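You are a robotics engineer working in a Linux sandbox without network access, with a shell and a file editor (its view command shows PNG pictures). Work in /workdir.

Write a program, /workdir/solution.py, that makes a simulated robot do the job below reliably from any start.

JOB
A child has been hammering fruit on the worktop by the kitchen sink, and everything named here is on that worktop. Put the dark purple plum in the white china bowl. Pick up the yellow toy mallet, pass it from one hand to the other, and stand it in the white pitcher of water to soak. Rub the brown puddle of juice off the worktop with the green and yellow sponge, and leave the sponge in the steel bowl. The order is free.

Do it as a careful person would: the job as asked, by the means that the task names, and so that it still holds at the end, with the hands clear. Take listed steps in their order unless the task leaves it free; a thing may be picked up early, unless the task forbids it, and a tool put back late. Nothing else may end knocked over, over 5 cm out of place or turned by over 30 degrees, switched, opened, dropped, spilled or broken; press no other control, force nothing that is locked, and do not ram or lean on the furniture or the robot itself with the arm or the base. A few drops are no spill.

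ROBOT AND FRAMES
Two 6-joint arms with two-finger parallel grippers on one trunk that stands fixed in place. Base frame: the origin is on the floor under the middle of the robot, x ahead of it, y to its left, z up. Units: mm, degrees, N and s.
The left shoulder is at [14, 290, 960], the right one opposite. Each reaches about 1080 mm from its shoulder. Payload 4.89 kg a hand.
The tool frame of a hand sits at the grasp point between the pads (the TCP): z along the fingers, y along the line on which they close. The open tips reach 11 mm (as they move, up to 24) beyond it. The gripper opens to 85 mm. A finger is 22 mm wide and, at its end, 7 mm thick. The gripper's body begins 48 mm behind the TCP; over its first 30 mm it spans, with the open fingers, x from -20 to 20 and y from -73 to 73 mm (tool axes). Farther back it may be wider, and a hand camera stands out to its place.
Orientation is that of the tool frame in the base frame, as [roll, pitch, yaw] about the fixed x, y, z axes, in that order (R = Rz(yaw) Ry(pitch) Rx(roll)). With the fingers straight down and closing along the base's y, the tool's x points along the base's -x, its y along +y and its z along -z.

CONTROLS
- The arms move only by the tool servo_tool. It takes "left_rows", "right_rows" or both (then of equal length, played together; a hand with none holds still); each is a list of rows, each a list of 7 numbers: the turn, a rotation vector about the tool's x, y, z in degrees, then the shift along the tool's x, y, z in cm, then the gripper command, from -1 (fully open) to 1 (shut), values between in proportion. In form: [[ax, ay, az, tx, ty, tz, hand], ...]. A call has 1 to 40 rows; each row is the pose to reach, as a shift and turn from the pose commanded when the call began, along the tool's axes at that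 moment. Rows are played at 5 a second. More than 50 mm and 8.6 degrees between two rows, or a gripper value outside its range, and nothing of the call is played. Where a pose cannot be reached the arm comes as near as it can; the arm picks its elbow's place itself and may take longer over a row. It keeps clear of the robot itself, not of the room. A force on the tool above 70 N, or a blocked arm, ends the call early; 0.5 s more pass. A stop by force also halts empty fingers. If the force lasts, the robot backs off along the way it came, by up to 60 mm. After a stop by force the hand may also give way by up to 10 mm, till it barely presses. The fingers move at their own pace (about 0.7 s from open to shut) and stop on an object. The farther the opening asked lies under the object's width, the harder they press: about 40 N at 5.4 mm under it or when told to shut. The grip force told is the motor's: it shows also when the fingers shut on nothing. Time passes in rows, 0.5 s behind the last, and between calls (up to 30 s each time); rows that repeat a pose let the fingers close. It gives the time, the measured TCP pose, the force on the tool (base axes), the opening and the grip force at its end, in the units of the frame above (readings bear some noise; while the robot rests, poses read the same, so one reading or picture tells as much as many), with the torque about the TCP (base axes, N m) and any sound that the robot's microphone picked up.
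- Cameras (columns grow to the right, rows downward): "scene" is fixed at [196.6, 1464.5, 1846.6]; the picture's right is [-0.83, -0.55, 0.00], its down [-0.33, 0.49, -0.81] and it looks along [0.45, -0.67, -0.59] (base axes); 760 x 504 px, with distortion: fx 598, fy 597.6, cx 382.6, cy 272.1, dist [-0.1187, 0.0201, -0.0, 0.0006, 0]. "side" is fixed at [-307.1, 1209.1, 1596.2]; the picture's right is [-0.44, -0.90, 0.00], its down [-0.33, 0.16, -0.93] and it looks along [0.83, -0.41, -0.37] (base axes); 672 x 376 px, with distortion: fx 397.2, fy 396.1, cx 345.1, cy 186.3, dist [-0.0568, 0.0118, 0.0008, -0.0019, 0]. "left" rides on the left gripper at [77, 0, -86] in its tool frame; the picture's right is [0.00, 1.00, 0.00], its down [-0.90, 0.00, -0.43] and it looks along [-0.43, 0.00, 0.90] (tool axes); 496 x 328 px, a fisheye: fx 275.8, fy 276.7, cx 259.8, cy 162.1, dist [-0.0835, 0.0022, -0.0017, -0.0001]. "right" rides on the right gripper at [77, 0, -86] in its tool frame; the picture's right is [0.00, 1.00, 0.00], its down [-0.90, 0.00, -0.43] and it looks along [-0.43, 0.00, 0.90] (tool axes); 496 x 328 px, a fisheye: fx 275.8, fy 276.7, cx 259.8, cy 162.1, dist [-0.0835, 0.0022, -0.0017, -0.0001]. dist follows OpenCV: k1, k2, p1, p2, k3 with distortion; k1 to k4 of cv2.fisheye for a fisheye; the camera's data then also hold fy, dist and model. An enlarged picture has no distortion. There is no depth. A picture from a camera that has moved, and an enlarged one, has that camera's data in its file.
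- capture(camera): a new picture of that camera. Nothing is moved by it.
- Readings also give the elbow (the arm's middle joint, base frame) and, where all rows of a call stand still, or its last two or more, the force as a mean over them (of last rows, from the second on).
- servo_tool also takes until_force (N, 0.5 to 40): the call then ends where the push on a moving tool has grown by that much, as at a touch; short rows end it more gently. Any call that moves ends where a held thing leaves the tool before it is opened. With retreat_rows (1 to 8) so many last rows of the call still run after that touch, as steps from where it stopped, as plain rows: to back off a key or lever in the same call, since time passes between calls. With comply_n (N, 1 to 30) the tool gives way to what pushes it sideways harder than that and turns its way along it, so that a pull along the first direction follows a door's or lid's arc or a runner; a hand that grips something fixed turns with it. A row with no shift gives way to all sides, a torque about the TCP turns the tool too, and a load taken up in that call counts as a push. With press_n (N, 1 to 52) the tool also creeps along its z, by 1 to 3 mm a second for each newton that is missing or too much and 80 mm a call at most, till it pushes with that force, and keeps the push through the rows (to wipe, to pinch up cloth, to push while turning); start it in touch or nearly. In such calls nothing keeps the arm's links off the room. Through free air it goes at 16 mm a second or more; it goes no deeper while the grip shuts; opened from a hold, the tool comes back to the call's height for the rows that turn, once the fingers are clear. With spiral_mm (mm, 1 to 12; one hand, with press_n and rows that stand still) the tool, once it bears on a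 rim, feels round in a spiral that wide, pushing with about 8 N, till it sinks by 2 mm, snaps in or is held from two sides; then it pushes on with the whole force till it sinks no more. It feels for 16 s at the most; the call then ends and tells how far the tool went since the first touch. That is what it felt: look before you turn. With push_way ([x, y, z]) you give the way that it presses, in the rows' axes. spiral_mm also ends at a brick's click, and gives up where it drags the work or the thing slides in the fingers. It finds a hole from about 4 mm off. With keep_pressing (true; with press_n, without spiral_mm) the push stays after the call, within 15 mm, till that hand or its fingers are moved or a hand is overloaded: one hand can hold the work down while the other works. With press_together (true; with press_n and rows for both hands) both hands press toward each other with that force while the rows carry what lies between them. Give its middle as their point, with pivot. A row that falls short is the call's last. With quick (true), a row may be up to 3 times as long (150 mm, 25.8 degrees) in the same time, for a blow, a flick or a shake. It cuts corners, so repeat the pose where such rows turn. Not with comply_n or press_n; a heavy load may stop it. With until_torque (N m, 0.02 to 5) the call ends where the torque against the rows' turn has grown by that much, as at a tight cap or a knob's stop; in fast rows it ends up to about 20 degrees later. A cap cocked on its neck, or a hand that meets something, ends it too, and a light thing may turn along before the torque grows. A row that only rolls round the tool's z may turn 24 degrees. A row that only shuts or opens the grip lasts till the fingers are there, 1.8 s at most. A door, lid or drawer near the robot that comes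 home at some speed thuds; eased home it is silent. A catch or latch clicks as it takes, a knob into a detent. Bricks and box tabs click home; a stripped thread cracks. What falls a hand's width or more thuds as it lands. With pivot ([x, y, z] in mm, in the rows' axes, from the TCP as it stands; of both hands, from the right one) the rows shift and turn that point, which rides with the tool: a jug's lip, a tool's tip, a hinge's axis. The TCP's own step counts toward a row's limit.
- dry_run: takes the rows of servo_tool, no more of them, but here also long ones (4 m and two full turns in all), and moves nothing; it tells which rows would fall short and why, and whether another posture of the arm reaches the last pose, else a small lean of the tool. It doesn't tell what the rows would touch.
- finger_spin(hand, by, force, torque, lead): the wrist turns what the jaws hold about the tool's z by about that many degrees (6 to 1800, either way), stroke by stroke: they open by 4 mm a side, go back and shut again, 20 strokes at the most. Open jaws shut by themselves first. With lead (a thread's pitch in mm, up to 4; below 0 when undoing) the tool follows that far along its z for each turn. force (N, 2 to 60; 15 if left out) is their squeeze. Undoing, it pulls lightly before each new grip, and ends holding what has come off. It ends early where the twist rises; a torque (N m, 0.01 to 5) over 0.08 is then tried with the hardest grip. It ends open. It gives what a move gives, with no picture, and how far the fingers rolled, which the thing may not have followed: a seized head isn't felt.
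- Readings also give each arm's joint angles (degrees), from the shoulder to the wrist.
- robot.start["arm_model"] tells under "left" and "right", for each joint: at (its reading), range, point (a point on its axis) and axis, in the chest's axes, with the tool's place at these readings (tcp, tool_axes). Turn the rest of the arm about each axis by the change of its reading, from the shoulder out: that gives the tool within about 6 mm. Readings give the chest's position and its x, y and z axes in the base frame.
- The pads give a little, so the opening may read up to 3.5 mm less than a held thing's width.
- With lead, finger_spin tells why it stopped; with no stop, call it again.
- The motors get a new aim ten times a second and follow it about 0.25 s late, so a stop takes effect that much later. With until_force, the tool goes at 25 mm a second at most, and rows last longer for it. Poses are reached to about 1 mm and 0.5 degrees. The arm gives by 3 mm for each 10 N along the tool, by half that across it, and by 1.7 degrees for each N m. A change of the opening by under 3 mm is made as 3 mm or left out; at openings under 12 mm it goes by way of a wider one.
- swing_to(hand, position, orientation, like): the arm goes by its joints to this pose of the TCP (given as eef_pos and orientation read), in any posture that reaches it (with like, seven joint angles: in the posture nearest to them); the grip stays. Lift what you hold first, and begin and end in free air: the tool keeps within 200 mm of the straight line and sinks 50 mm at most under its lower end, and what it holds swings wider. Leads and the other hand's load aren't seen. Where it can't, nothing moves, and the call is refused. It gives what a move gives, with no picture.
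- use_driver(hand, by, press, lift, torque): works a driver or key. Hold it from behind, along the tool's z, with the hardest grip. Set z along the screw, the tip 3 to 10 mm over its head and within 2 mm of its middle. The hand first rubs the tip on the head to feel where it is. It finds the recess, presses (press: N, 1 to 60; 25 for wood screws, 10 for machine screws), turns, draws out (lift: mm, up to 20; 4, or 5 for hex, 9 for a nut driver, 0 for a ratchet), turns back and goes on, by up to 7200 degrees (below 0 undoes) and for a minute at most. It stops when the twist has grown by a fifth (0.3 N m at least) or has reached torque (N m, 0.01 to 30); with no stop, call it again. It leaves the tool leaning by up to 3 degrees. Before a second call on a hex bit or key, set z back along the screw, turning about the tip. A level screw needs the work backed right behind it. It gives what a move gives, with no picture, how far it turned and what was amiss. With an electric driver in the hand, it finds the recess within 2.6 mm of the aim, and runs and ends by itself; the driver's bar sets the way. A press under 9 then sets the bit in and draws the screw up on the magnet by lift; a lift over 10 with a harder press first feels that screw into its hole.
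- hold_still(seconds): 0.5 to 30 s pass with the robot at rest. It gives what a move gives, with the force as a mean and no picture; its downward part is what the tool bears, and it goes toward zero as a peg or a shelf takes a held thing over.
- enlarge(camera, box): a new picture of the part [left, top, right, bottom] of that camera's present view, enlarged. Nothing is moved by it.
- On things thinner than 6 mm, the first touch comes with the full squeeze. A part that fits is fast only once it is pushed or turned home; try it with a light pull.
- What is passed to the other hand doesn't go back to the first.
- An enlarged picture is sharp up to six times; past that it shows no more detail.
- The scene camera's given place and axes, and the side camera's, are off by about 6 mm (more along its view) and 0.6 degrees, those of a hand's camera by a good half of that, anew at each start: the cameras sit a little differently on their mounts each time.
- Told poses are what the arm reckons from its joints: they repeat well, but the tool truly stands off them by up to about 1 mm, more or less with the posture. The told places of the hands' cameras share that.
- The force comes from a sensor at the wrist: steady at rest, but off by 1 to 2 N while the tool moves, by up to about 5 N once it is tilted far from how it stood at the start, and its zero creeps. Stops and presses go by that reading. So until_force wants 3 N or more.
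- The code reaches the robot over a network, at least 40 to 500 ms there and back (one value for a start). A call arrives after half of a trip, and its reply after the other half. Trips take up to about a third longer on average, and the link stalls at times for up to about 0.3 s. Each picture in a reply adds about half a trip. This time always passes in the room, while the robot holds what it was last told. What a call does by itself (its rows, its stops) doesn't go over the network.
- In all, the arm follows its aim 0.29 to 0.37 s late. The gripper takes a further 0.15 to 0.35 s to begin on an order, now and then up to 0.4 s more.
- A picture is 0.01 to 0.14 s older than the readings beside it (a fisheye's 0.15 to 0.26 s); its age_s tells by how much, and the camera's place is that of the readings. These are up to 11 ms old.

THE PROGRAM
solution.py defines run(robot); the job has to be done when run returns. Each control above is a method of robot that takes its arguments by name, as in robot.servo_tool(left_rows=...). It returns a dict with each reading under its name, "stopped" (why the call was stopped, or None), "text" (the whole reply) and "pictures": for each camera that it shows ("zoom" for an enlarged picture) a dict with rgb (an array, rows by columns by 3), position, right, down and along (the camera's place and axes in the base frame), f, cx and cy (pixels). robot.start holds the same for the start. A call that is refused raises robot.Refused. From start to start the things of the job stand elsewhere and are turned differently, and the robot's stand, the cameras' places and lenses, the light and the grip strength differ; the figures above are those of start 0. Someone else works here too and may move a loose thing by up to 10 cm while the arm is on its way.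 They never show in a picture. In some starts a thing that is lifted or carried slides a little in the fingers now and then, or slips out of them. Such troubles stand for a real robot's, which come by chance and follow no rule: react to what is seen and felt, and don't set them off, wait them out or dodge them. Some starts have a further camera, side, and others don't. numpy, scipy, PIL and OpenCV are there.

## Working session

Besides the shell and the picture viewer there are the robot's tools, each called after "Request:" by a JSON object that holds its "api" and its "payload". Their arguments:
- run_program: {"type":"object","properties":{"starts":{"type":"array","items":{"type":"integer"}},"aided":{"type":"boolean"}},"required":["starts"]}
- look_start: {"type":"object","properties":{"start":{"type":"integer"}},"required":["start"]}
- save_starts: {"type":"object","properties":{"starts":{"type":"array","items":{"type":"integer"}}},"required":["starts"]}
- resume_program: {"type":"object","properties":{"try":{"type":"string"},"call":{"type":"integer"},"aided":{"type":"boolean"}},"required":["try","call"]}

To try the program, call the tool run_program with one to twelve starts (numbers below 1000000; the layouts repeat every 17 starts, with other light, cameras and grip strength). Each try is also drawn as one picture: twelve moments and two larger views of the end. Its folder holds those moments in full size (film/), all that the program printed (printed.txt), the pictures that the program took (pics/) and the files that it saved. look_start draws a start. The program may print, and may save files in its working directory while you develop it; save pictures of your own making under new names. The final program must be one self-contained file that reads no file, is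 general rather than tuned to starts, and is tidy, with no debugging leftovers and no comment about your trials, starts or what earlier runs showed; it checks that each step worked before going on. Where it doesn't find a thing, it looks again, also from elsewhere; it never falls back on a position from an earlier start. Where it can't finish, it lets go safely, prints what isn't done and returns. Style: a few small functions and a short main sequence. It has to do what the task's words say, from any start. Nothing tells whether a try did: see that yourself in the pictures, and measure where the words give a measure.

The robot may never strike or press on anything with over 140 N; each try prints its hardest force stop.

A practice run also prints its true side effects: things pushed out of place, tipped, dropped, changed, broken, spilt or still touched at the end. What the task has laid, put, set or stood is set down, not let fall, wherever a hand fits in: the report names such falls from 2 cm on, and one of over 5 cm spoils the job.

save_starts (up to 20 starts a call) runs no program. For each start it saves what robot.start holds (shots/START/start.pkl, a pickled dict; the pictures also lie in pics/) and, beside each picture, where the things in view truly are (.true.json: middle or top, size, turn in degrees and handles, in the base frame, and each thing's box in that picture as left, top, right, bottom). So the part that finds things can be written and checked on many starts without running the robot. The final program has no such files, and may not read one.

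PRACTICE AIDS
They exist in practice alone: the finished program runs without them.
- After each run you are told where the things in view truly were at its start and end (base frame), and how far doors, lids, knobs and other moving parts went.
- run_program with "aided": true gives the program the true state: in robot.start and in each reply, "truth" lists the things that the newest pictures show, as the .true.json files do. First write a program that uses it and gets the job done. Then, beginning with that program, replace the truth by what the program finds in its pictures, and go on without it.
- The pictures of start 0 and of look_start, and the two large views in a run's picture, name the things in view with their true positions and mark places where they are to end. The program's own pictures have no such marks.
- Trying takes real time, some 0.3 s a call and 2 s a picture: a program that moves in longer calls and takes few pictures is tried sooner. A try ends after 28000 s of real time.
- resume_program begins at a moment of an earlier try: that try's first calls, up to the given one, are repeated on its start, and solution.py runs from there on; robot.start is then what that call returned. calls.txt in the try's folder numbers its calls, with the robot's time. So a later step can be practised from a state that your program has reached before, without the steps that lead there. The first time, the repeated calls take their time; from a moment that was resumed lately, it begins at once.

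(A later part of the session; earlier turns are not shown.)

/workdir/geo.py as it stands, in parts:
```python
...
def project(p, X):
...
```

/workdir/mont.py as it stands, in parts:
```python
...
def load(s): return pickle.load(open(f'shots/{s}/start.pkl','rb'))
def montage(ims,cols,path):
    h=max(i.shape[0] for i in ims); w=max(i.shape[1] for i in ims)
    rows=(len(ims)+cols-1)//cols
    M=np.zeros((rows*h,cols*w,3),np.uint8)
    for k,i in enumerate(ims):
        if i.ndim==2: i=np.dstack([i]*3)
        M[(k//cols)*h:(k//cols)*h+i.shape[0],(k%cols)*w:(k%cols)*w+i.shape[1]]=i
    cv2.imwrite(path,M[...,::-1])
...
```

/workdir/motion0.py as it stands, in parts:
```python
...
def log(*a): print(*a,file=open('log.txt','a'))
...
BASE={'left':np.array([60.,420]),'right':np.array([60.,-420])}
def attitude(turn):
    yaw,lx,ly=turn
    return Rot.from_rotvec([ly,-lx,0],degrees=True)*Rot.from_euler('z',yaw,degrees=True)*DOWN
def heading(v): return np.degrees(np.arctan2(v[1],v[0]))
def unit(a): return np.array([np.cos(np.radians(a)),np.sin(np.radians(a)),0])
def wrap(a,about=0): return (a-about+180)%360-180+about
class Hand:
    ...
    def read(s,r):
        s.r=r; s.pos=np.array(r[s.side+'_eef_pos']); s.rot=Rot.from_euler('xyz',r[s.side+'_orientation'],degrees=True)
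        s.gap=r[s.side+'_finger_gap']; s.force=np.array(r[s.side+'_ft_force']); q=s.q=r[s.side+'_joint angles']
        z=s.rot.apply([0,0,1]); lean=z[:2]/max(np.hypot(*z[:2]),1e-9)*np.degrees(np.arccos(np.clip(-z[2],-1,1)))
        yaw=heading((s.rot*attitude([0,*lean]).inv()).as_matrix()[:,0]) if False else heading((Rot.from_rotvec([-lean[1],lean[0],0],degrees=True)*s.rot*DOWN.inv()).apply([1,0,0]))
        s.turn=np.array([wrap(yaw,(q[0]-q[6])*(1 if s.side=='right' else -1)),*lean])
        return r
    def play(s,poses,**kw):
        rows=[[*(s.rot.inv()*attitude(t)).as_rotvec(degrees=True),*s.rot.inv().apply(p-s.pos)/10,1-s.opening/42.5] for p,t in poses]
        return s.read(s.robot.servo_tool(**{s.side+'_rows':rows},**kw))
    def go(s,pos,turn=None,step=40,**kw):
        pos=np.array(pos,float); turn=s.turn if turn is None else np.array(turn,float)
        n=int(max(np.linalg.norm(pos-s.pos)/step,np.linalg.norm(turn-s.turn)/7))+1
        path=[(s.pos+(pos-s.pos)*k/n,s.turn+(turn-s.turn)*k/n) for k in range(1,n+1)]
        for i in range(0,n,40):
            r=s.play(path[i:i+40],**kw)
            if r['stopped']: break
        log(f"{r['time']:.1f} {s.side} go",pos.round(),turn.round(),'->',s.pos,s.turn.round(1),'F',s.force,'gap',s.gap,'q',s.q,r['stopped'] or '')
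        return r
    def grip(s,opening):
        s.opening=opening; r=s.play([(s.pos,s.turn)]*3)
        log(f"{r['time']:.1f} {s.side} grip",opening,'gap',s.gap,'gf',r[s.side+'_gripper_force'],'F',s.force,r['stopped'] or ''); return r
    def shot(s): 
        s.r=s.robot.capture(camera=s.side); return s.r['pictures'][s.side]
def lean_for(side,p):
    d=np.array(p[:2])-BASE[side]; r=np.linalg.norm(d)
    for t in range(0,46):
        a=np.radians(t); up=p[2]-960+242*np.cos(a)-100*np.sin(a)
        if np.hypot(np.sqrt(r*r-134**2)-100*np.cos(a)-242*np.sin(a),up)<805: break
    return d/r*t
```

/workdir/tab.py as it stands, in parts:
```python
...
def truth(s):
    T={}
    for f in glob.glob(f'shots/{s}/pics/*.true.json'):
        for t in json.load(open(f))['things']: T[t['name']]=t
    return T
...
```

```bash
cd /workdir; cat > ov.py <<'EOF'
from geo import *; from mont import *; from tab import truth
def top(p,z,x0,x1,y0,y1,res=1.):
    X,Y=np.meshgrid(np.arange(x0,x1,res),np.arange(y0,y1,res),indexing='ij')
    u=project(p,np.stack([X,Y,X*0+z],-1)).astype(np.float32)
    return cv2.remap(p['rgb'],u[...,0],u[...,1],cv2.INTER_CUBIC)
if __name__=='__main__':
  ims=[]
  for s,cam in [(5,'right'),(5,'left'),(10,'right'),(10,'left'),(16,'right'),(16,'left'),(2,'right'),(6,'right')]:
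    p=load(s)['pictures'][cam];T=truth(s);m=np.array(T['toy mallet']['centre']);a=np.radians(T['toy mallet']['yaw']+90);h=np.array([np.cos(a),np.sin(a),0])
    im=top(p,832,m[0]-200,m[0]+200,m[1]-200,m[1]+200)
    for t in(-165,-60,0,165):
        q=t*h;cv2.circle(im,(int(200+q[1]),int(200+q[0])),2,(255,0,0),-1)
    ims.append(im)
  montage(ims,4,'v/a.png')
EOF
python3 ov.py
```

```text
(no output)
```

View /workdir/v/a.png

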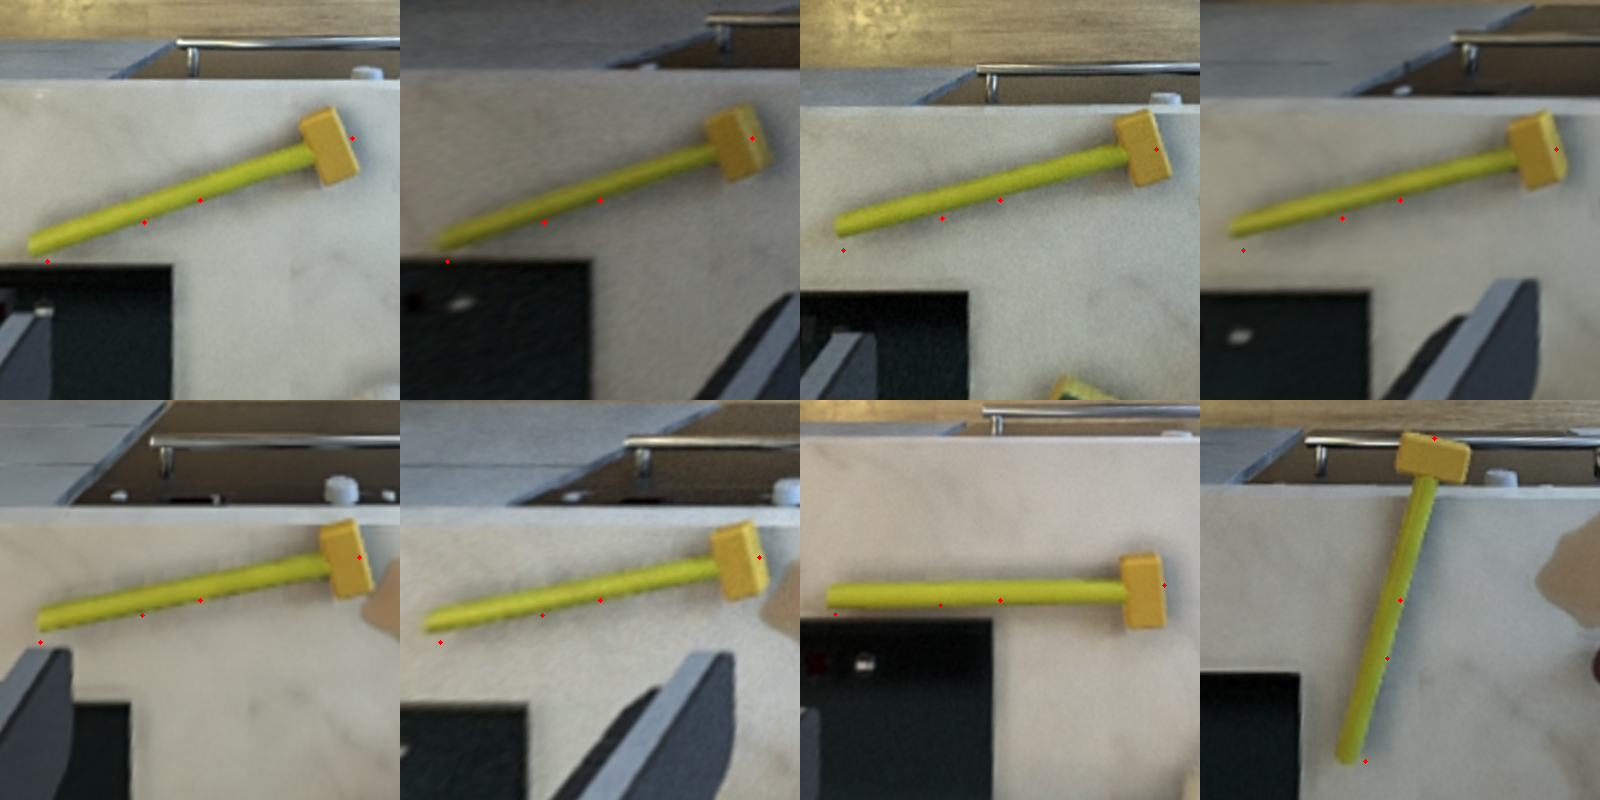

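```bash
cd /workdir
cat > see0.py <<'EOF'
import numpy as np, cv2
TOP=820.
CELL=2.
GX,GY=np.meshgrid(np.arange(380,1150,CELL),np.arange(-700,700,CELL),indexing='ij')
def project(pic,points):
    x,y,z=(np.dot(points-pic['position'],pic[a]) for a in ('right','down','along'))
    r=np.hypot(x,y)+1e-9; t=np.arctan2(r,z)
    s=t*np.polyval([*pic['dist'][::-1],1],t*t)/r
    return np.float32(pic['cx']+pic['f']*x*s),np.float32(pic['cy']+pic['fy']*y*s),t
def top_view(pic,z):
    u,v,t=project(pic,np.dstack([GX,GY,GX*0+z]))
    rgb=cv2.remap(np.float32(pic['rgb']),u,v,cv2.INTER_LINEAR)
    h,w=pic['rgb'].shape[:2]
    seen=(t<1.02)&(u>1)&(u<w-2)&(v>1)&(v<h-2)
    return rgb,seen
def colours(pic,z):
    rgb,seen=top_view(pic,z)
    zone=rgb[seen&(GX>530)&(GX<1000)&(GY>-400)&(GY<400)]
    light=zone.min(1)
    white=np.median(zone[light>=np.percentile(light,65)],axis=0)
    return cv2.split(cv2.cvtColor(rgb/white*seen[...,None],cv2.COLOR_RGB2HSV))
def blobs(mask,least):
    mask=cv2.morphologyEx(np.uint8(mask),cv2.MORPH_OPEN,np.ones((2,2)),anchor=(0,0)) if False else cv2.medianBlur(np.uint8(mask),3)
    out=[]
    for c in cv2.findContours(mask,cv2.RETR_EXTERNAL,cv2.CHAIN_APPROX_NONE)[0]:
        m=cv2.drawContours(np.zeros_like(mask),[c],0,1,-1)>0
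        if m.sum()*CELL**2>=least: out.append(np.c_[GX[m],GY[m]])
    return sorted(out,key=len,reverse=True)
def box(points):
    c,size,angle=cv2.minAreaRect(np.float32(points))
    return np.array(c),max(size)+CELL,min(size)+CELL,angle+90*(size[1]>size[0])
def ring_score(pic,z,radius):
    rgb,seen=top_view(pic,z)
    grey=cv2.GaussianBlur(np.log(rgb.mean(2)+20),(0,0),.7)
    g=(cv2.Sobel(grey,cv2.CV_32F,0,1)+1j*cv2.Sobel(grey,cv2.CV_32F,1,0))/8
    edge=g*g/(abs(g)**2+.02**2)*cv2.erode(np.uint8(seen),np.ones((5,5)))
    n=int(radius/CELL)+4; a=np.arange(-n,n+1)*CELL; d=a[:,None]+1j*a
    k=np.exp(-((abs(d)-radius)/2.)**2/2); k=k/k.sum()*np.exp(2j*np.angle(d))
    return sum(cv2.filter2D(np.float32(f(edge)),-1,np.float32(f(k)),borderType=cv2.BORDER_CONSTANT) for f in(np.real,np.imag))
EOF
cat > t1.py <<'EOF'
from see0 import *; from mont import *
out=pickle.load(open('runs/005_start2/out.pkl','rb'))
T=out['Lover'][1]
def axis(t):
    c=np.array(t['centre'][:2]);a=np.radians(t['yaw'])
    return c+(25*np.array([np.cos(a),np.sin(a)]) if 'pitcher' in t['name'] else 0)
for n,z,rs in(('sugar bowl',906,range(54,66,2)),('white pitcher',990,range(50,62,2)),('steel bowl',891,range(70,84,2))):
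  for tag in('Lover','Rover','bowl','watch'):
    l=f'{n} {tag}:'
    for r in rs:
        S=ring_score(out[tag][0],z,r); c=axis(T[n]); near=np.hypot(GX-c[0],GY-c[1])<20
        i=np.argmax(S*near); l+=f' | {r}: {S.flat[i]:.2f} ({GX.flat[i]-c[0]:.0f},{GY.flat[i]-c[1]:.0f}) o{(S*~near).max():.2f}'
    print(l)
EOF
python3 t1.py
```

```text
sugar bowl Lover: | 54: 0.54 (-9,8) o0.57 | 56: 0.56 (-1,-8) o0.53 | 58: 0.70 (1,-2) o0.53 | 60: 0.78 (-1,-2) o0.54 | 62: 0.80 (-3,0) o0.53 | 64: 0.78 (-5,-2) o0.50
sugar bowl Rover: | 54: 0.47 (-5,6) o0.53 | 56: 0.53 (-5,2) o0.52 | 58: 0.70 (3,-2) o0.54 | 60: 0.82 (3,-2) o0.54 | 62: 0.81 (3,-2) o0.53 | 64: 0.73 (1,-2) o0.50
sugar bowl bowl: | 54: 0.69 (-5,8) o0.47 | 56: 0.70 (-3,8) o0.44 | 58: 0.72 (3,0) o0.43 | 60: 0.82 (1,0) o0.41 | 62: 0.80 (-1,0) o0.39 | 64: 0.64 (-1,0) o0.39
sugar bowl watch: | 54: 0.32 (-3,-6) o0.52 | 56: 0.36 (-3,0) o0.53 | 58: 0.44 (-1,0) o0.51 | 60: 0.50 (3,-2) o0.46 | 62: 0.52 (5,0) o0.46 | 64: 0.47 (5,0) o0.45
white pitcher Lover: | 50: 0.32 (-1,12) o0.80 | 52: 0.35 (-1,10) o0.80 | 54: 0.41 (-1,6) o0.70 | 56: 0.46 (-1,4) o0.53 | 58: 0.49 (-1,2) o0.47 | 60: 0.50 (-1,0) o0.60
white pitcher Rover: | 50: 0.41 (3,-16) o0.82 | 52: 0.44 (3,-16) o0.78 | 54: 0.42 (5,-14) o0.65 | 56: 0.46 (1,-10) o0.49 | 58: 0.51 (3,-6) o0.42 | 60: 0.53 (3,-4) o0.40
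white pitcher bowl: | 50: 0.31 (-11,-12) o0.44 | 52: 0.30 (-9,-12) o0.41 | 54: 0.23 (-7,-12) o0.44 | 56: 0.20 (-5,-6) o0.45 | 58: 0.21 (-3,-6) o0.40 | 60: 0.20 (-1,-6) o0.35
white pitcher watch: | 50: 0.44 (-11,0) o0.46 | 52: 0.41 (-9,-2) o0.42 | 54: 0.42 (-5,6) o0.40 | 56: 0.46 (-3,4) o0.44 | 58: 0.64 (3,-4) o0.56 | 60: 0.74 (3,-4) o0.54
steel bowl Lover: | 70: 0.38 (2,-12) o0.49 | 72: 0.43 (0,-10) o0.49 | 74: 0.53 (-2,-2) o0.51 | 76: 0.68 (-2,-2) o0.49 | 78: 0.71 (-2,-2) o0.43 | 80: 0.62 (-2,-2) o0.37 | 82: 0.55 (-6,-2) o0.34
steel bowl Rover: | 70: 0.30 (-6,-6) o0.47 | 72: 0.33 (-2,0) o0.50 | 74: 0.37 (0,0) o0.52 | 76: 0.39 (0,-2) o0.52 | 78: 0.39 (4,-2) o0.50 | 80: 0.34 (6,-2) o0.45 | 82: 0.28 (8,-4) o0.36
steel bowl bowl: | 70: 0.30 (0,-10) o0.47 | 72: 0.35 (0,-8) o0.38 | 74: 0.40 (-4,-2) o0.37 | 76: 0.59 (-2,0) o0.37 | 78: 0.67 (-2,0) o0.35 | 80: 0.59 (0,0) o0.34 | 82: 0.42 (-4,-2) o0.34
steel bowl watch: | 70: 0.41 (18,2) o0.40 | 72: 0.39 (14,2) o0.39 | 74: 0.36 (8,-8) o0.42 | 76: 0.51 (4,-4) o0.46 | 78: 0.59 (6,-2) o0.63 | 80: 0.57 (6,-2) o0.73 | 82: 0.48 (6,0) o0.75
```

Request:
{"api": "run_program", "payload": {"starts": [4,6,8,10,14,16], "aided": true}}

```text
start 4: the program ran to its end; ended at 27 s after 16 calls; force stops 0; side effects: none; picture: runs/006_start4/film.png
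truly, at the start (base frame, mm): plum middle [678.0, 18.0, 840.0], turned 4.0 degrees; sugar bowl middle [680.0, 150.0, 863.0], turned -102.0 degrees; toy mallet middle [594.0, -89.0, 832.0], turned -88.0 degrees; white pitcher middle [857.0, -27.0, 905.0], turned 62.0 degrees; appliance stand middle [820.0, 1135.0, 1087.0], turned -90.0 degrees; sponge middle [906.0, -190.0, 836.0]; steel bowl middle [849.0, 195.0, 856.0], turned -177.0 degrees
truly, at the end (base frame, mm): plum middle [678.0, 18.0, 840.0], turned 4.0 degrees; sugar bowl middle [680.0, 150.0, 863.0], turned -102.0 degrees; toy mallet middle [594.0, -89.0, 832.0], turned -88.0 degrees; white pitcher middle [857.0, -27.0, 905.0], turned 62.0 degrees; appliance stand middle [820.0, 1135.0, 1087.0], turned -90.0 degrees; sponge middle [906.0, -190.0, 836.0]; steel bowl middle [849.0, 195.0, 856.0], turned -177.0 degrees; dishwasher program dial middle [498.0, -45.0, 697.0], turned to 0.0 degrees (shut 0.0, open 240.0); hob left ring key middle [710.0, -400.0, 825.0], slid to -0.0 (shut 0.0, open 2.0); dishwasher power button middle [507.0, 15.0, 691.0], slid to -0.0 (shut 0.0, open 2.0); hand wash bottle middle [1050.0, -110.0, 940.0], turned -103.0 degrees
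truly, parts that move: dishwasher power button slides from 0 (shut) to 2 (open) mm: -0 at the start, -0 to -0 on the way, -0 at the end; dishwasher program dial turns from 0 (shut) to 240 (open) degrees: 0 at the start, 0 to 0 on the way, 0 at the end; hob left ring key slides from 0 (shut) to 2 (open) mm: -0 at the start, -0 to -0 on the way, -0 at the end; hob left minus key slides from 0 (shut) to 2 (open) mm: -0 at the start, -0 to -0 on the way, -0 at the end; hob left plus key slides from 0 (shut) to 2 (open) mm: -0 at the start, -0 to -0 on the way, -0 at the end

start 6: the program ran to its end; ended at 21 s after 16 calls; force stops 0; side effects: none; picture: runs/006_start6/film.png
truly, at the start (base frame, mm): plum middle [647.0, -10.0, 840.0], turned 112.0 degrees; sugar bowl middle [682.0, 123.0, 863.0], turned -95.0 degrees; toy mallet middle [585.0, -219.0, 832.0], turned 78.0 degrees; white pitcher middle [931.0, -75.0, 905.0], turned 88.0 degrees; appliance stand middle [820.0, 1085.0, 1087.0], turned -90.0 degrees; sponge middle [914.0, -213.0, 836.0]; steel bowl middle [890.0, 130.0, 856.0], turned -90.0 degrees
truly, at the end (base frame, mm): plum middle [647.0, -10.0, 840.0], turned 112.0 degrees; sugar bowl middle [682.0, 123.0, 863.0], turned -95.0 degrees; toy mallet middle [585.0, -219.0, 832.0], turned 78.0 degrees; white pitcher middle [931.0, -75.0, 905.0], turned 88.0 degrees; appliance stand middle [820.0, 1085.0, 1087.0], turned -90.0 degrees; sponge middle [914.0, -213.0, 836.0]; steel bowl middle [890.0, 130.0, 856.0], turned -90.0 degrees; dishwasher program dial middle [498.0, -95.0, 697.0], turned to 0.0 degrees (shut 0.0, open 240.0); hob left ring key middle [710.0, -450.0, 825.0], slid to -0.0 (shut 0.0, open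 2.0); hob left minus key middle [710.0, -550.0, 825.0], slid to -0.0 (shut 0.0, open 2.0)
truly, parts that move: dishwasher program dial turns from 0 (shut) to 240 (open) degrees: 0 at the start, 0 to 0 on the way, 0 at the end; hob left ring key slides from 0 (shut) to 2 (open) mm: -0 at the start, -0 to -0 on the way, -0 at the end; hob left minus key slides from 0 (shut) to 2 (open) mm: -0 at the start, -0 to -0 on the way, -0 at the end

start 8: the program ran to its end; ended at 23 s after 16 calls; force stops 0; side effects: none; picture: runs/006_start8/film.png
truly, at the start (base frame, mm): plum middle [506.0, 281.0, 840.0], turned 154.0 degrees; sugar bowl middle [675.0, 187.0, 863.0], turned 96.0 degrees; toy mallet middle [557.0, -228.0, 832.0], turned -29.0 degrees; white pitcher middle [734.0, -25.0, 905.0], turned 162.0 degrees; appliance stand middle [820.0, 1135.0, 1087.0], turned -90.0 degrees; sponge middle [845.0, -179.0, 836.0]; steel bowl middle [867.0, 195.0, 856.0], turned 175.0 degrees
truly, at the end (base frame, mm): plum middle [506.0, 281.0, 840.0], turned 154.0 degrees; sugar bowl middle [675.0, 187.0, 863.0], turned 96.0 degrees; toy mallet middle [557.0, -228.0, 832.0], turned -29.0 degrees; white pitcher middle [734.0, -25.0, 905.0], turned 162.0 degrees; appliance stand middle [820.0, 1135.0, 1087.0], turned -90.0 degrees; sponge middle [845.0, -179.0, 836.0]; steel bowl middle [867.0, 195.0, 856.0], turned 175.0 degrees; hob left ring key middle [710.0, -400.0, 825.0], slid to -0.0 (shut 0.0, open 2.0); hob left minus key middle [710.0, -500.0, 825.0], slid to -0.0 (shut 0.0, open 2.0); hob left plus key middle [710.0, -540.0, 825.0], slid to -0.0 (shut 0.0, open 2.0)
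truly, parts that move: hob left ring key slides from 0 (shut) to 2 (open) mm: -0 at the start, -0 to -0 on the way, -0 at the end; hob left minus key slides from 0 (shut) to 2 (open) mm: -0 at the start, -0 to -0 on the way, -0 at the end; hob left plus key slides from 0 (shut) to 2 (open) mm: -0 at the start, -0 to -0 on the way, -0 at the end

start 10: the program ran to its end; ended at 22 s after 16 calls; force stops 0; side effects: none; picture: runs/006_start10/film.png
truly, at the start (base frame, mm): plum middle [556.0, 370.0, 840.0], turned -65.0 degrees; sugar bowl middle [680.0, 200.0, 863.0], turned -102.0 degrees; toy mallet middle [562.0, -183.0, 832.0], turned 18.0 degrees; white pitcher middle [861.0, 45.0, 905.0], turned -5.0 degrees; appliance stand middle [820.0, 1185.0, 1087.0], turned -90.0 degrees; sponge middle [800.0, -98.0, 836.0]; steel bowl middle [890.0, 230.0, 856.0], turned -90.0 degrees
truly, at the end (base frame, mm): plum middle [556.0, 370.0, 840.0], turned -65.0 degrees; sugar bowl middle [680.0, 200.0, 863.0], turned -102.0 degrees; toy mallet middle [562.0, -183.0, 832.0], turned 18.0 degrees; white pitcher middle [861.0, 45.0, 905.0], turned -5.0 degrees; appliance stand middle [820.0, 1185.0, 1087.0], turned -90.0 degrees; sponge middle [800.0, -98.0, 836.0]; steel bowl middle [890.0, 230.0, 856.0], turned -90.0 degrees; hob left ring key middle [710.0, -350.0, 825.0], slid to -0.0 (shut 0.0, open 2.0); dishwasher program dial middle [498.0, 5.0, 697.0], turned to 0.0 degrees (shut 0.0, open 240.0); hob left minus key middle [710.0, -450.0, 825.0], slid to -0.0 (shut 0.0, open 2.0); hob left plus key middle [710.0, -490.0, 825.0], slid to -0.0 (shut 0.0, open 2.0)
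truly, parts that move: dishwasher program dial turns from 0 (shut) to 240 (open) degrees: 0 at the start, 0 to 0 on the way, 0 at the end; hob left ring key slides from 0 (shut) to 2 (open) mm: -0 at the start, -0 to -0 on the way, -0 at the end; hob left minus key slides from 0 (shut) to 2 (open) mm: -0 at the start, -0 to -0 on the way, -0 at the end; hob left plus key slides from 0 (shut) to 2 (open) mm: -0 at the start, -0 to -0 on the way, -0 at the end

start 14: the program ran to its end; ended at 23 s after 16 calls; force stops 0; side effects: none; picture: runs/006_start14/film.png
truly, at the start (base frame, mm): plum middle [573.0, 173.0, 840.0], turned 106.0 degrees; sugar bowl middle [725.0, 146.0, 863.0], turned -63.0 degrees; toy mallet middle [601.0, -365.0, 832.0], turned -25.0 degrees; white pitcher middle [838.0, -89.0, 905.0], turned 31.0 degrees; appliance stand middle [870.0, 1085.0, 1087.0], turned -90.0 degrees; sponge middle [761.0, -248.0, 836.0]; steel bowl middle [907.0, 150.0, 856.0], turned 1.0 degrees
truly, at the end (base frame, mm): plum middle [573.0, 173.0, 840.0], turned 106.0 degrees; sugar bowl middle [725.0, 146.0, 863.0], turned -63.0 degrees; toy mallet middle [601.0, -365.0, 832.0], turned -25.0 degrees; white pitcher middle [838.0, -89.0, 905.0], turned 31.0 degrees; appliance stand middle [870.0, 1085.0, 1087.0], turned -90.0 degrees; sponge middle [761.0, -248.0, 836.0]; steel bowl middle [907.0, 150.0, 856.0], turned 1.0 degrees; hob left ring key middle [760.0, -450.0, 825.0], slid to -0.0 (shut 0.0, open 2.0); hob left minus key middle [760.0, -550.0, 825.0], slid to -0.0 (shut 0.0, open 2.0); hob left plus key middle [760.0, -590.0, 825.0], slid to -0.0 (shut 0.0, open 2.0); dishwasher program dial middle [548.0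, -95.0, 697.0], turned to 0.0 degrees (shut 0.0, open 240.0)
truly, parts that move: dishwasher program dial turns from 0 (shut) to 240 (open) degrees: 0 at the start, 0 to 0 on the way, 0 at the end; hob left ring key slides from 0 (shut) to 2 (open) mm: -0 at the start, -0 to -0 on the way, -0 at the end; hob left minus key slides from 0 (shut) to 2 (open) mm: -0 at the start, -0 to -0 on the way, -0 at the end; hob left plus key slides from 0 (shut) to 2 (open) mm: -0 at the start, -0 to -0 on the way, -0 at the end

start 16: the program ran to its end; ended at 25 s after 16 calls; force stops 0; side effects: none; picture: runs/006_start16/film.png
truly, at the start (base frame, mm): plum middle [590.0, 253.0, 840.0], turned 5.0 degrees; sugar bowl middle [730.0, 100.0, 863.0], turned -102.0 degrees; toy mallet middle [602.0, -242.0, 832.0], turned 15.0 degrees; white pitcher middle [880.0, -87.0, 905.0], turned 26.0 degrees; appliance stand middle [870.0, 1085.0, 1087.0], turned -90.0 degrees; sponge middle [907.0, -227.0, 836.0]; steel bowl middle [986.0, 109.0, 856.0], turned 83.0 degrees
truly, at the end (base frame, mm): plum middle [590.0, 253.0, 840.0], turned 5.0 degrees; sugar bowl middle [730.0, 100.0, 863.0], turned -102.0 degrees; toy mallet middle [602.0, -242.0, 832.0], turned 15.0 degrees; white pitcher middle [880.0, -87.0, 905.0], turned 26.0 degrees; appliance stand middle [870.0, 1085.0, 1087.0], turned -90.0 degrees; sponge middle [907.0, -227.0, 836.0]; steel bowl middle [986.0, 109.0, 856.0], turned 83.0 degrees; dishwasher program dial middle [548.0, -95.0, 697.0], turned to 0.0 degrees (shut 0.0, open 240.0); hob left ring key middle [760.0, -450.0, 825.0], slid to -0.0 (shut 0.0, open 2.0)
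truly, parts that move: dishwasher program dial turns from 0 (shut) to 240 (open) degrees: 0 at the start, 0 to 0 on the way, 0 at the end; hob left ring key slides from 0 (shut) to 2 (open) mm: -0 at the start, -0 to -0 on the way, -0 at the end; hob left minus key slides from 0 (shut) to 2 (open) mm: -0 at the start, -0 to -0 on the way, -0 at the end; hob left plus key slides from 0 (shut) to 2 (open) mm: -0 at the start, -0 to -0 on the way, -0 at the end
```

```bash
cd /workdir
cat >> see0.py <<'EOF'
def see_plum(pic):
    h,s,v=colours(pic,TOP+20)
    for b in blobs(((h>285)|(h<12))&(s>.2)&(v>.08)&(v<.55),700):
        c,l,w,a=box(b)
        if 32<w and l<70 and c[0]>430: return b.mean(0)
def see_sponge(pic):
    h,s,v=colours(pic,TOP+32)
    for b in blobs((h>85)&(h<160)&(s>.35)&(v>.2),3000):
        c,l,w,a=box(b)
        if 75<l<110 and 45<w<75: return c,a,l,w
def see_mallet(pic):
    h,s,v=colours(pic,TOP+12)
    heads=[b.mean(0) for b in blobs((h>35)&(h<50)&(s>.55)&(v>.4),1200)]
    for b in blobs((h>51)&(h<80)&(s>.5)&(v>.25),1500):
        c=b.mean(0); d=np.linalg.svd(b-c,full_matrices=False)[2][0]; t=(b-c)@d
        for head in heads:
            for end,way in((t.max(),d),(t.min(),-d)):
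                if np.linalg.norm(c+end*d-head)<45 and np.ptp(t)>100: return c+((head-c)@d)*d,way,np.ptp(t),head
def see_juice(pic):
    h,s,v=colours(pic,TOP)
    return blobs((h>12)&(h<38)&(s>.18)&(s<.5)&(v>.5)&(GX>430)&(GX<800)&(abs(GY)<250),3000)
EOF
cat > t2.py <<'EOF'
from see0 import *; from mont import *; import glob
np.set_printoptions(precision=1,suppress=True,linewidth=200)
def axis(t):
    c=np.array(t['centre'][:2]);a=np.radians(t['yaw'])
    return c+(25*np.array([np.cos(a),np.sin(a)]) if 'pitcher' in t['name'] else 0)
for f in sorted(glob.glob('runs/00[56]_*/out.pkl')):
    out=pickle.load(open(f,'rb')); T0=out['Lover'][1]; T=out['mallet'][1]; print(f,[n for n in T0 if T0[n]['centre']!=T[n]['centre']])
    P={k:v[0] for k,v in out.items()}
    l=''
    for n,z,r in(('sugar bowl',906,61),('white pitcher',990,60),('steel bowl',891,78)):
        c=axis(T[n]);near=np.hypot(GX-c[0],GY-c[1])<20
        S=sum(cv2.GaussianBlur(ring_score(P[t],z,r),(0,0),1) for t in('Lover','Rover'))/2
        i=np.argmax(S*near); l+=f' | {n}: {S.flat[i]:.2f} ({GX.flat[i]-c[0]:.0f},{GY.flat[i]-c[1]:.0f}) o{(S*~near).max():.2f}'
    print(l)
    e=lambda v,c: None if v is None else v-np.array(c[:2])
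    print('  plum',[e(see_plum(P[t]),T['plum']['centre']) for t in('Lover','plum_hi','Rover')])
    sp=[see_sponge(P[t]) for t in('Rover','sponge')]; print('  sponge',[s and (e(s[0],T['sponge']['centre']),np.array(s[1:])) for s in sp])
    a=np.radians(T['toy mallet']['yaw']+90);hd=np.array(T['toy mallet']['centre'][:2])+147*np.array([np.cos(a),np.sin(a)])
    print('  mallet',[m and (m[0]-hd,round(np.degrees(np.arctan2(m[1][1],m[1][0])-a)%360,1),round(m[2])) for m in[see_mallet(P[t]) for t in('Rover','mallet')]])
    print('  juice',[[(b.min(0),b.max(0)) for b in see_juice(P[t])] for t in('Lover','watch')])
EOF
python3 t2.py | sed 's/array//g; s/np.float64//g'
```

```text
runs/005_start2/out.pkl []
 | sugar bowl: 0.74 (1,-2) o0.31 | white pitcher: 0.45 (1,-2) o0.26 | steel bowl: 0.48 (0,-2) o0.29
  plum [([-1.4, -3.3]), ([-0.4, -1.1]), None]
  sponge [(([-2.2, -3.7]), ([156. ,  93.4,  59.9])), (([-0.1, -3.9]), ([156. ,  93.8,  64.5]))]
  mallet [(([ 3.3, -6. ]), (356.3), 296), (([-0.5, -3.2]), (356.1), 304)]
  juice [[(([486., -34.]), ([614., 110.])), (([ 456., -132.]), ([474., 120.]))], [(([490., -34.]), ([618., 108.])), (([ 432., -184.]), ([460.,  12.]))]]
runs/006_start10/out.pkl []
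 | sugar bowl: 0.61 (-6,0) o0.36 | white pitcher: 0.52 (-10,1) o0.32 | steel bowl: 0.45 (-10,-2) o0.31
  plum [None, ([-0.1, -3.6]), None]
  sponge [(([-11.9,   4. ]), ([62.7, 92.9, 61.7])), (([-5.4,  2.9]), ([62.2, 94.7, 64.7]))]
  mallet [(([-8.2,  1.1]), (356.6), 298), (([0.8, 4.7]), (356.5), 303)]
  juice [[(([486.,  18.]), ([610., 158.])), (([ 456., -106.]), ([474., 158.]))], [(([478.,  20.]), ([606., 164.]))]]
runs/006_start14/out.pkl []
 | sugar bowl: 0.71 (-1,2) o0.31 | white pitcher: 0.43 (-1,-4) o0.27 | steel bowl: 0.41 (-1,2) o0.33
  plum [([-6.2,  2.8]), ([-4.8,  2.8]), ([ 491.3, -334.9])]
  sponge [(([-3.9,  0.5]), ([162.6,  95.2,  63.2])), (([0.8, 0.1]), ([162.3,  94.3,  64.9]))]
  mallet [(([-0.8, -2.1]), (356.2), 296), (([ 0.8, -2.6]), (356.2), 304)]
  juice [[(([ 432., -248.]), ([514., 248.])), (([530., -80.]), ([660.,  66.])), (([ 490., -182.]), ([518.,  90.]))], [(([538., -84.]), ([668.,  64.])), (([ 432., -248.]), ([496.,  54.])), (([ 504., -248.]), ([526.,  10.]))]]
runs/006_start16/out.pkl []
 | sugar bowl: 0.69 (-2,2) o0.33 | white pitcher: 0.46 (-6,2) o0.29 | steel bowl: 0.51 (-4,1) o0.32
  plum [None, ([-0.7, -2.3]), ([-3.7,  2.2])]
  sponge [(([-9.,  5.]), ([180.,  94.,  58.])), (([-4.,  2.]), ([180.,  92.,  64.]))]
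  mallet [(([-2.3,  1.2]), (356.3), 296), (([2.6, 0.6]), (356.4), 300)]
  juice [[(([536., -82.]), ([662.,  60.])), (([432., -30.]), ([518., 162.])), (([ 494., -186.]), ([522.,  88.]))], [(([534., -80.]), ([662.,  64.])), (([ 432., -236.]), ([490.,  26.])), (([ 502., -244.]), ([522.,  10.]))]]
runs/006_start4/out.pkl []
 | sugar bowl: 0.62 (-4,0) o0.34 | white pitcher: 0.41 (-1,-3) o0.31 | steel bowl: 0.41 (1,-3) o0.33
  plum [([ 1.5, -3.5]), ([ 2.8, -2.7]), None]
  sponge [(([-9.2, -1.6]), ([161.6,  94.3,  62.7])), (([-5.8, -5.4]), ([161.6,  95.6,  65.2]))]
  mallet [(([-6. , -2.8]), (357.1), 298), (([6.5, 0. ]), (357.3), 310)]
  juice [[(([492., -32.]), ([616., 106.])), (([432., -50.]), ([474., 222.]))], [(([482., -32.]), ([610., 106.]))]]
runs/006_start6/out.pkl []
 | sugar bowl: 0.75 (2,1) o0.31 | white pitcher: 0.53 (4,-6) o0.27 | steel bowl: 0.43 (2,2) o0.36
  plum [([ 2.1, -1.9]), ([ 1.7, -1.8]), ([ 1.7, -1.1])]
  sponge [(([-5.3, -1.2]), ([ 8.9, 95.9, 61.2])), (([-0.7,  1. ]), ([ 9. , 94.7, 64.6]))]
  mallet [(([3. , 2.3]), (355.6), 298), (([2.7, 3.1]), (355.6), 304)]
  juice [[(([490., -78.]), ([614.,  60.])), (([ 432., -126.]), ([472., 194.]))], [(([488., -76.]), ([614.,  62.]))]]
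runs/006_start8/out.pkl []
 | sugar bowl: 0.75 (-1,3) o0.34 | white pitcher: 0.60 (4,1) o0.30 | steel bowl: 0.42 (-1,1) o0.30
  plum [([-0.8, -1.7]), ([-0.4, -0.9]), None]
  sponge [(([-1.3, -1. ]), ([ 7.4, 91.2, 58.9])), (([-0.8, -2. ]), ([ 7.8, 93.9, 64.2]))]
  mallet [(([ 1.6, -4.4]), (355.8), 298), (([-0.1, -1.7]), (355.6), 307)]
  juice [[(([486., -28.]), ([612., 114.]))], [(([488., -30.]), ([614., 110.]))]]
```

```bash
cd /workdir
python3 - <<'EOF'
m=open('motion0.py').read()
m=m.replace("""        n=int(max(np.linalg.norm(pos-s.pos)/step,np.linalg.norm(turn-s.turn)/7))+1
        path=[(s.pos+(pos-s.pos)*k/n,s.turn+(turn-s.turn)*k/n) for k in range(1,n+1)]
        for i in range(0,n,40):""","""        n=int(1.6*max(np.linalg.norm(pos-s.pos)/step,np.linalg.norm(turn-s.turn)/7))+1
        path=[(s.pos+(pos-s.pos)*f,s.turn+(turn-s.turn)*f) for f in [*(1-np.cos(np.arange(1,n+1)/n*np.pi))/2,1,1]]
        for i in range(0,len(path),40):""")
m=m.replace("'F',s.force,'gap',s.gap,'q'","'F',s.force,'T',r[s.side+'_ft_torque'],'gap',s.gap,'q'")
open('motion0.py','w').write(m)
EOF
cat > main1.py <<'EOF'
np.set_printoptions(precision=1,suppress=True,linewidth=200)
def run(robot):
    L,R=Hand(robot,'left'),Hand(robot,'right')
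    T={t['name']:t for t in robot.start['truth']}
    out={}
    def snap(h,tag):
        p=h.shot(); T.update({t['name']:t for t in h.r['truth']}); out[tag]=(p,dict(T)); pickle.dump(out,open('out.pkl','wb'))
        log('  snap',tag,{t['name']:(t['centre'],t.get('tilt')) for t in h.r['truth'] if t['name'] in('plum','toy mallet','sponge')}); return p
    C=lambda n: np.array(T[n]['centre'])
    homeL=lambda: L.go([480,260,1310],[-20,4.7,-1.7]); homeR=lambda: R.go([480,-260,1310],[15,4.8,1.3])
    homeL();homeR(); pl=snap(L,'Lover'); pr=snap(R,'Rover')
    juice=see_juice(pl)[0]
    # plum
    L.go([*C('plum')[:2],1040],[0,0,0]); snap(L,'plum_hi')
    L.opening=70; L.go([*C('plum')[:2],940]); snap(L,'plum_lo')
    L.go([*C('plum')[:2],850],until_force=6); L.grip(38)
    L.go([*L.pos[:2],960]); L.go([*C('sugar bowl')[:2],960]); snap(L,'bowl'); snap(R,'Rbowl')
    L.go([*C('sugar bowl')[:2],850],until_force=4); snap(L,'inbowl'); L.grip(52); L.go([*L.pos[:2],1040]); L.opening=85; snap(L,'plumdone'); homeL()
    # sponge
    c,a,_,_=see_sponge(pr); yaw=(a+45)%180-45
    g=np.array([*C('sponge')[:2],849]); ln=lean_for('right',g+[0,0,30]); z=attitude([yaw,*ln]).apply([0,0,1])
    R.go(g-z*210,[yaw,*ln]); snap(R,'sponge_hi'); R.go(g-z*70); snap(R,'sponge_lo'); R.go(g,until_force=6); R.grip(48); R.go(g-z*210); snap(R,'sponge_up')
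    ln2=Rot.from_euler('z',-yaw,degrees=True).apply([*ln,0])[:2]; j=juice.mean(0)
    R.go([*j,1050],[0,*ln2]); R.go([*j,880]); R.go([*j,840],until_force=3); R.grip(85); R.go([*j,1050]); homeR(); snap(R,'staged')
    L.go([*j,1040],[0,0,0]); snap(L,'sponge2_hi'); L.go([*C('sponge')[:2],900]); L.go([*C('sponge')[:2],849],until_force=6); L.grip(48)
    lo,hi=juice.min(0)+[40,20],juice.max(0)-[40,20]
    for rep in range(2):
        pts=[]; cur=L.pos[:2]
        for w in([lo[0],lo[1]],[lo[0],hi[1]],[j[0],hi[1]],[j[0],lo[1]],[hi[0],lo[1]],[hi[0],hi[1]],j):
            n=int(np.linalg.norm(w-cur)/15)+1; pts+=[cur+(w-cur)*k/n for k in range(1,n+1)]; cur=np.array(w)
        r=L.play([(np.array([*p,L.pos[2]]),np.zeros(3)) for p in pts[:40]],press_n=8); log('wipe',len(pts),L.pos,L.force,L.gap,r['stopped'],r['text'][:200])
        snap(R,'wiping%d'%rep); z0=L.pos[2]
        L.go([*L.pos[:2],960]); L.go([560,250,1050]); snap(R,'wiped%d'%rep); snap(L,'Lwiped%d'%rep)
        if rep==0: L.go([*j,960]); L.go([*j,870]); L.go([*j,840],until_force=3)
    b=C('steel bowl'); ln=lean_for('left',[*b[:2],900]); t=[heading(b[:2]-BASE['left']),*ln]; z=attitude(t).apply([0,0,1]); g=np.array([*b[:2],850])
    L.go(g-z*200,t); snap(L,'steel_hi'); snap(R,'Rsteel'); L.go(g-z*90); L.go(g,until_force=3); snap(R,'Rsteel_in'); L.grip(75); L.go(g-z*200); L.opening=85; snap(L,'spongedone'); homeL()
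    # mallet
    head,way,_,_=see_mallet(snap(R,'Rover2'))
    for hz in(1040,1040):
        g=head-85*way; az=heading(g-BASE['right'])-11; yaw=np.clip(wrap(heading(way)-180,az),az-170,az+170)
        R.go([*g,hz],[yaw,0,0]); head,way,_,_=see_mallet(snap(R,'mallet_hi'))
    R.opening=60; R.go([*g,890]); R.go([*g,847],until_force=6); R.grip(0); R.go([*g,1040]); snap(R,'mallet_up')
    R.go([600,-200,1040],[90,0,0]); snap(R,'mallet_offer'); snap(L,'Loffer')
    t=[90,0,-22]; z=attitude(t).apply([0,0,1]); g=np.array([600,-200+155,1040-15])-z*4
    L.go(g-z*130,t); snap(L,'Ltake'); L.go(g,until_force=6); L.grip(0); snap(L,'Lhold'); R.grip(70); R.go(R.pos+[0,-30,120]); R.opening=85; snap(L,'Lalone'); homeR(); snap(R,'Rsee')
    p=T['white pitcher']; ax=C('white pitcher')+25*unit(p['yaw']); az=heading(ax[:2]-BASE['left']); d=unit(az)
    L.go([600,-20,1290]); L.go([*(ax-120*d)[:2],1290],[az,*(68*d[:2])]); snap(R,'Rsee2')
    L.go([*ax[:2],1280]); 
    e=unit(az+90); t=[az+90,*(35*e[:2])]; cam=ax-270*e; cam[2]=1170; R.go(cam-attitude(t).apply([77,0,-86]),t); snap(R,'Rins')
    L.go([*ax[:2],1070],until_force=4); snap(R,'Rin2'); L.grip(60); snap(R,'Rin3'); L.go(L.pos-120*L.rot.apply([0,0,1])); snap(R,'Rin4'); L.opening=85; homeL(); homeR(); snap(L,'Lend'); snap(R,'Rend')
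EOF
cat motion0.py see0.py main1.py > solution.py
```

```text
(no output)
```

Request:
{"api": "run_program", "payload": {"starts": [2], "aided": true}}

```text
start 2: the program ran to its end; ended at 269 s after 105 calls; force stops 0; side effects: lidpot tipped; plum broken; lidpot was pushed out of place; plum was dropped, not set down; lidpot was dropped, not set down; picture: runs/007_start2/film.png
truly, at the start (base frame, mm): plum middle [537.0, 299.0, 840.0], turned -157.0 degrees; sugar bowl middle [681.0, 192.0, 863.0], turned 0.0 degrees; toy mallet middle [644.0, -266.0, 832.0], turned 5.0 degrees; white pitcher middle [828.0, -22.0, 905.0], turned 0.0 degrees; appliance stand middle [820.0, 1135.0, 1087.0], turned -90.0 degrees; sponge middle [943.0, -193.0, 836.0]; steel bowl middle [890.0, 180.0, 856.0], turned -90.0 degrees
truly, at the end (base frame, mm): plum middle [840.0, 7.0, 843.0], turned -130.0 degrees; sugar bowl middle [595.0, 65.0, 864.0], turned 64.0 degrees; toy mallet middle [590.0, -314.0, 832.0], turned -176.0 degrees; white pitcher middle [828.0, -22.0, 905.0], turned 0.0 degrees; appliance stand middle [820.0, 1135.0, 1087.0], turned -90.0 degrees; sponge middle [563.0, 164.0, 836.0]; steel bowl middle [890.0, 180.0, 856.0], turned -90.0 degrees
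truly, parts that move: dishwasher program dial turns from 0 (shut) to 240 (open) degrees: 0 at the start, 0 to 0 on the way, 0 at the end; sink cupboard right door turns from 0 (shut) to 100 (open) degrees: 0 at the start, 0 to 0 on the way, 0 at the end; hob left ring key slides from 0 (shut) to 2 (open) mm: -0 at the start, -0 to -0 on the way, -0 at the end; hob left minus key slides from 0 (shut) to 2 (open) mm: -0 at the start, -0 to -0 on the way, -0 at the end; hob left plus key slides from 0 (shut) to 2 (open) mm: -0 at the start, -0 to -0 on the way, -0 at the end; dishwasher door turns from 0 (shut) to 88 (open) degrees: -0 at the start, -0 to -0 on the way, -0 at the end; tap lever turns from 0 (shut) to 40 (open) degrees: 0 at the start, 0 to 0 on the way, 0 at the end; tap spout turns from 0 (shut) to 60 (open) degrees: 0 at the start, 0 to 0 on the way, 0 at the end
```

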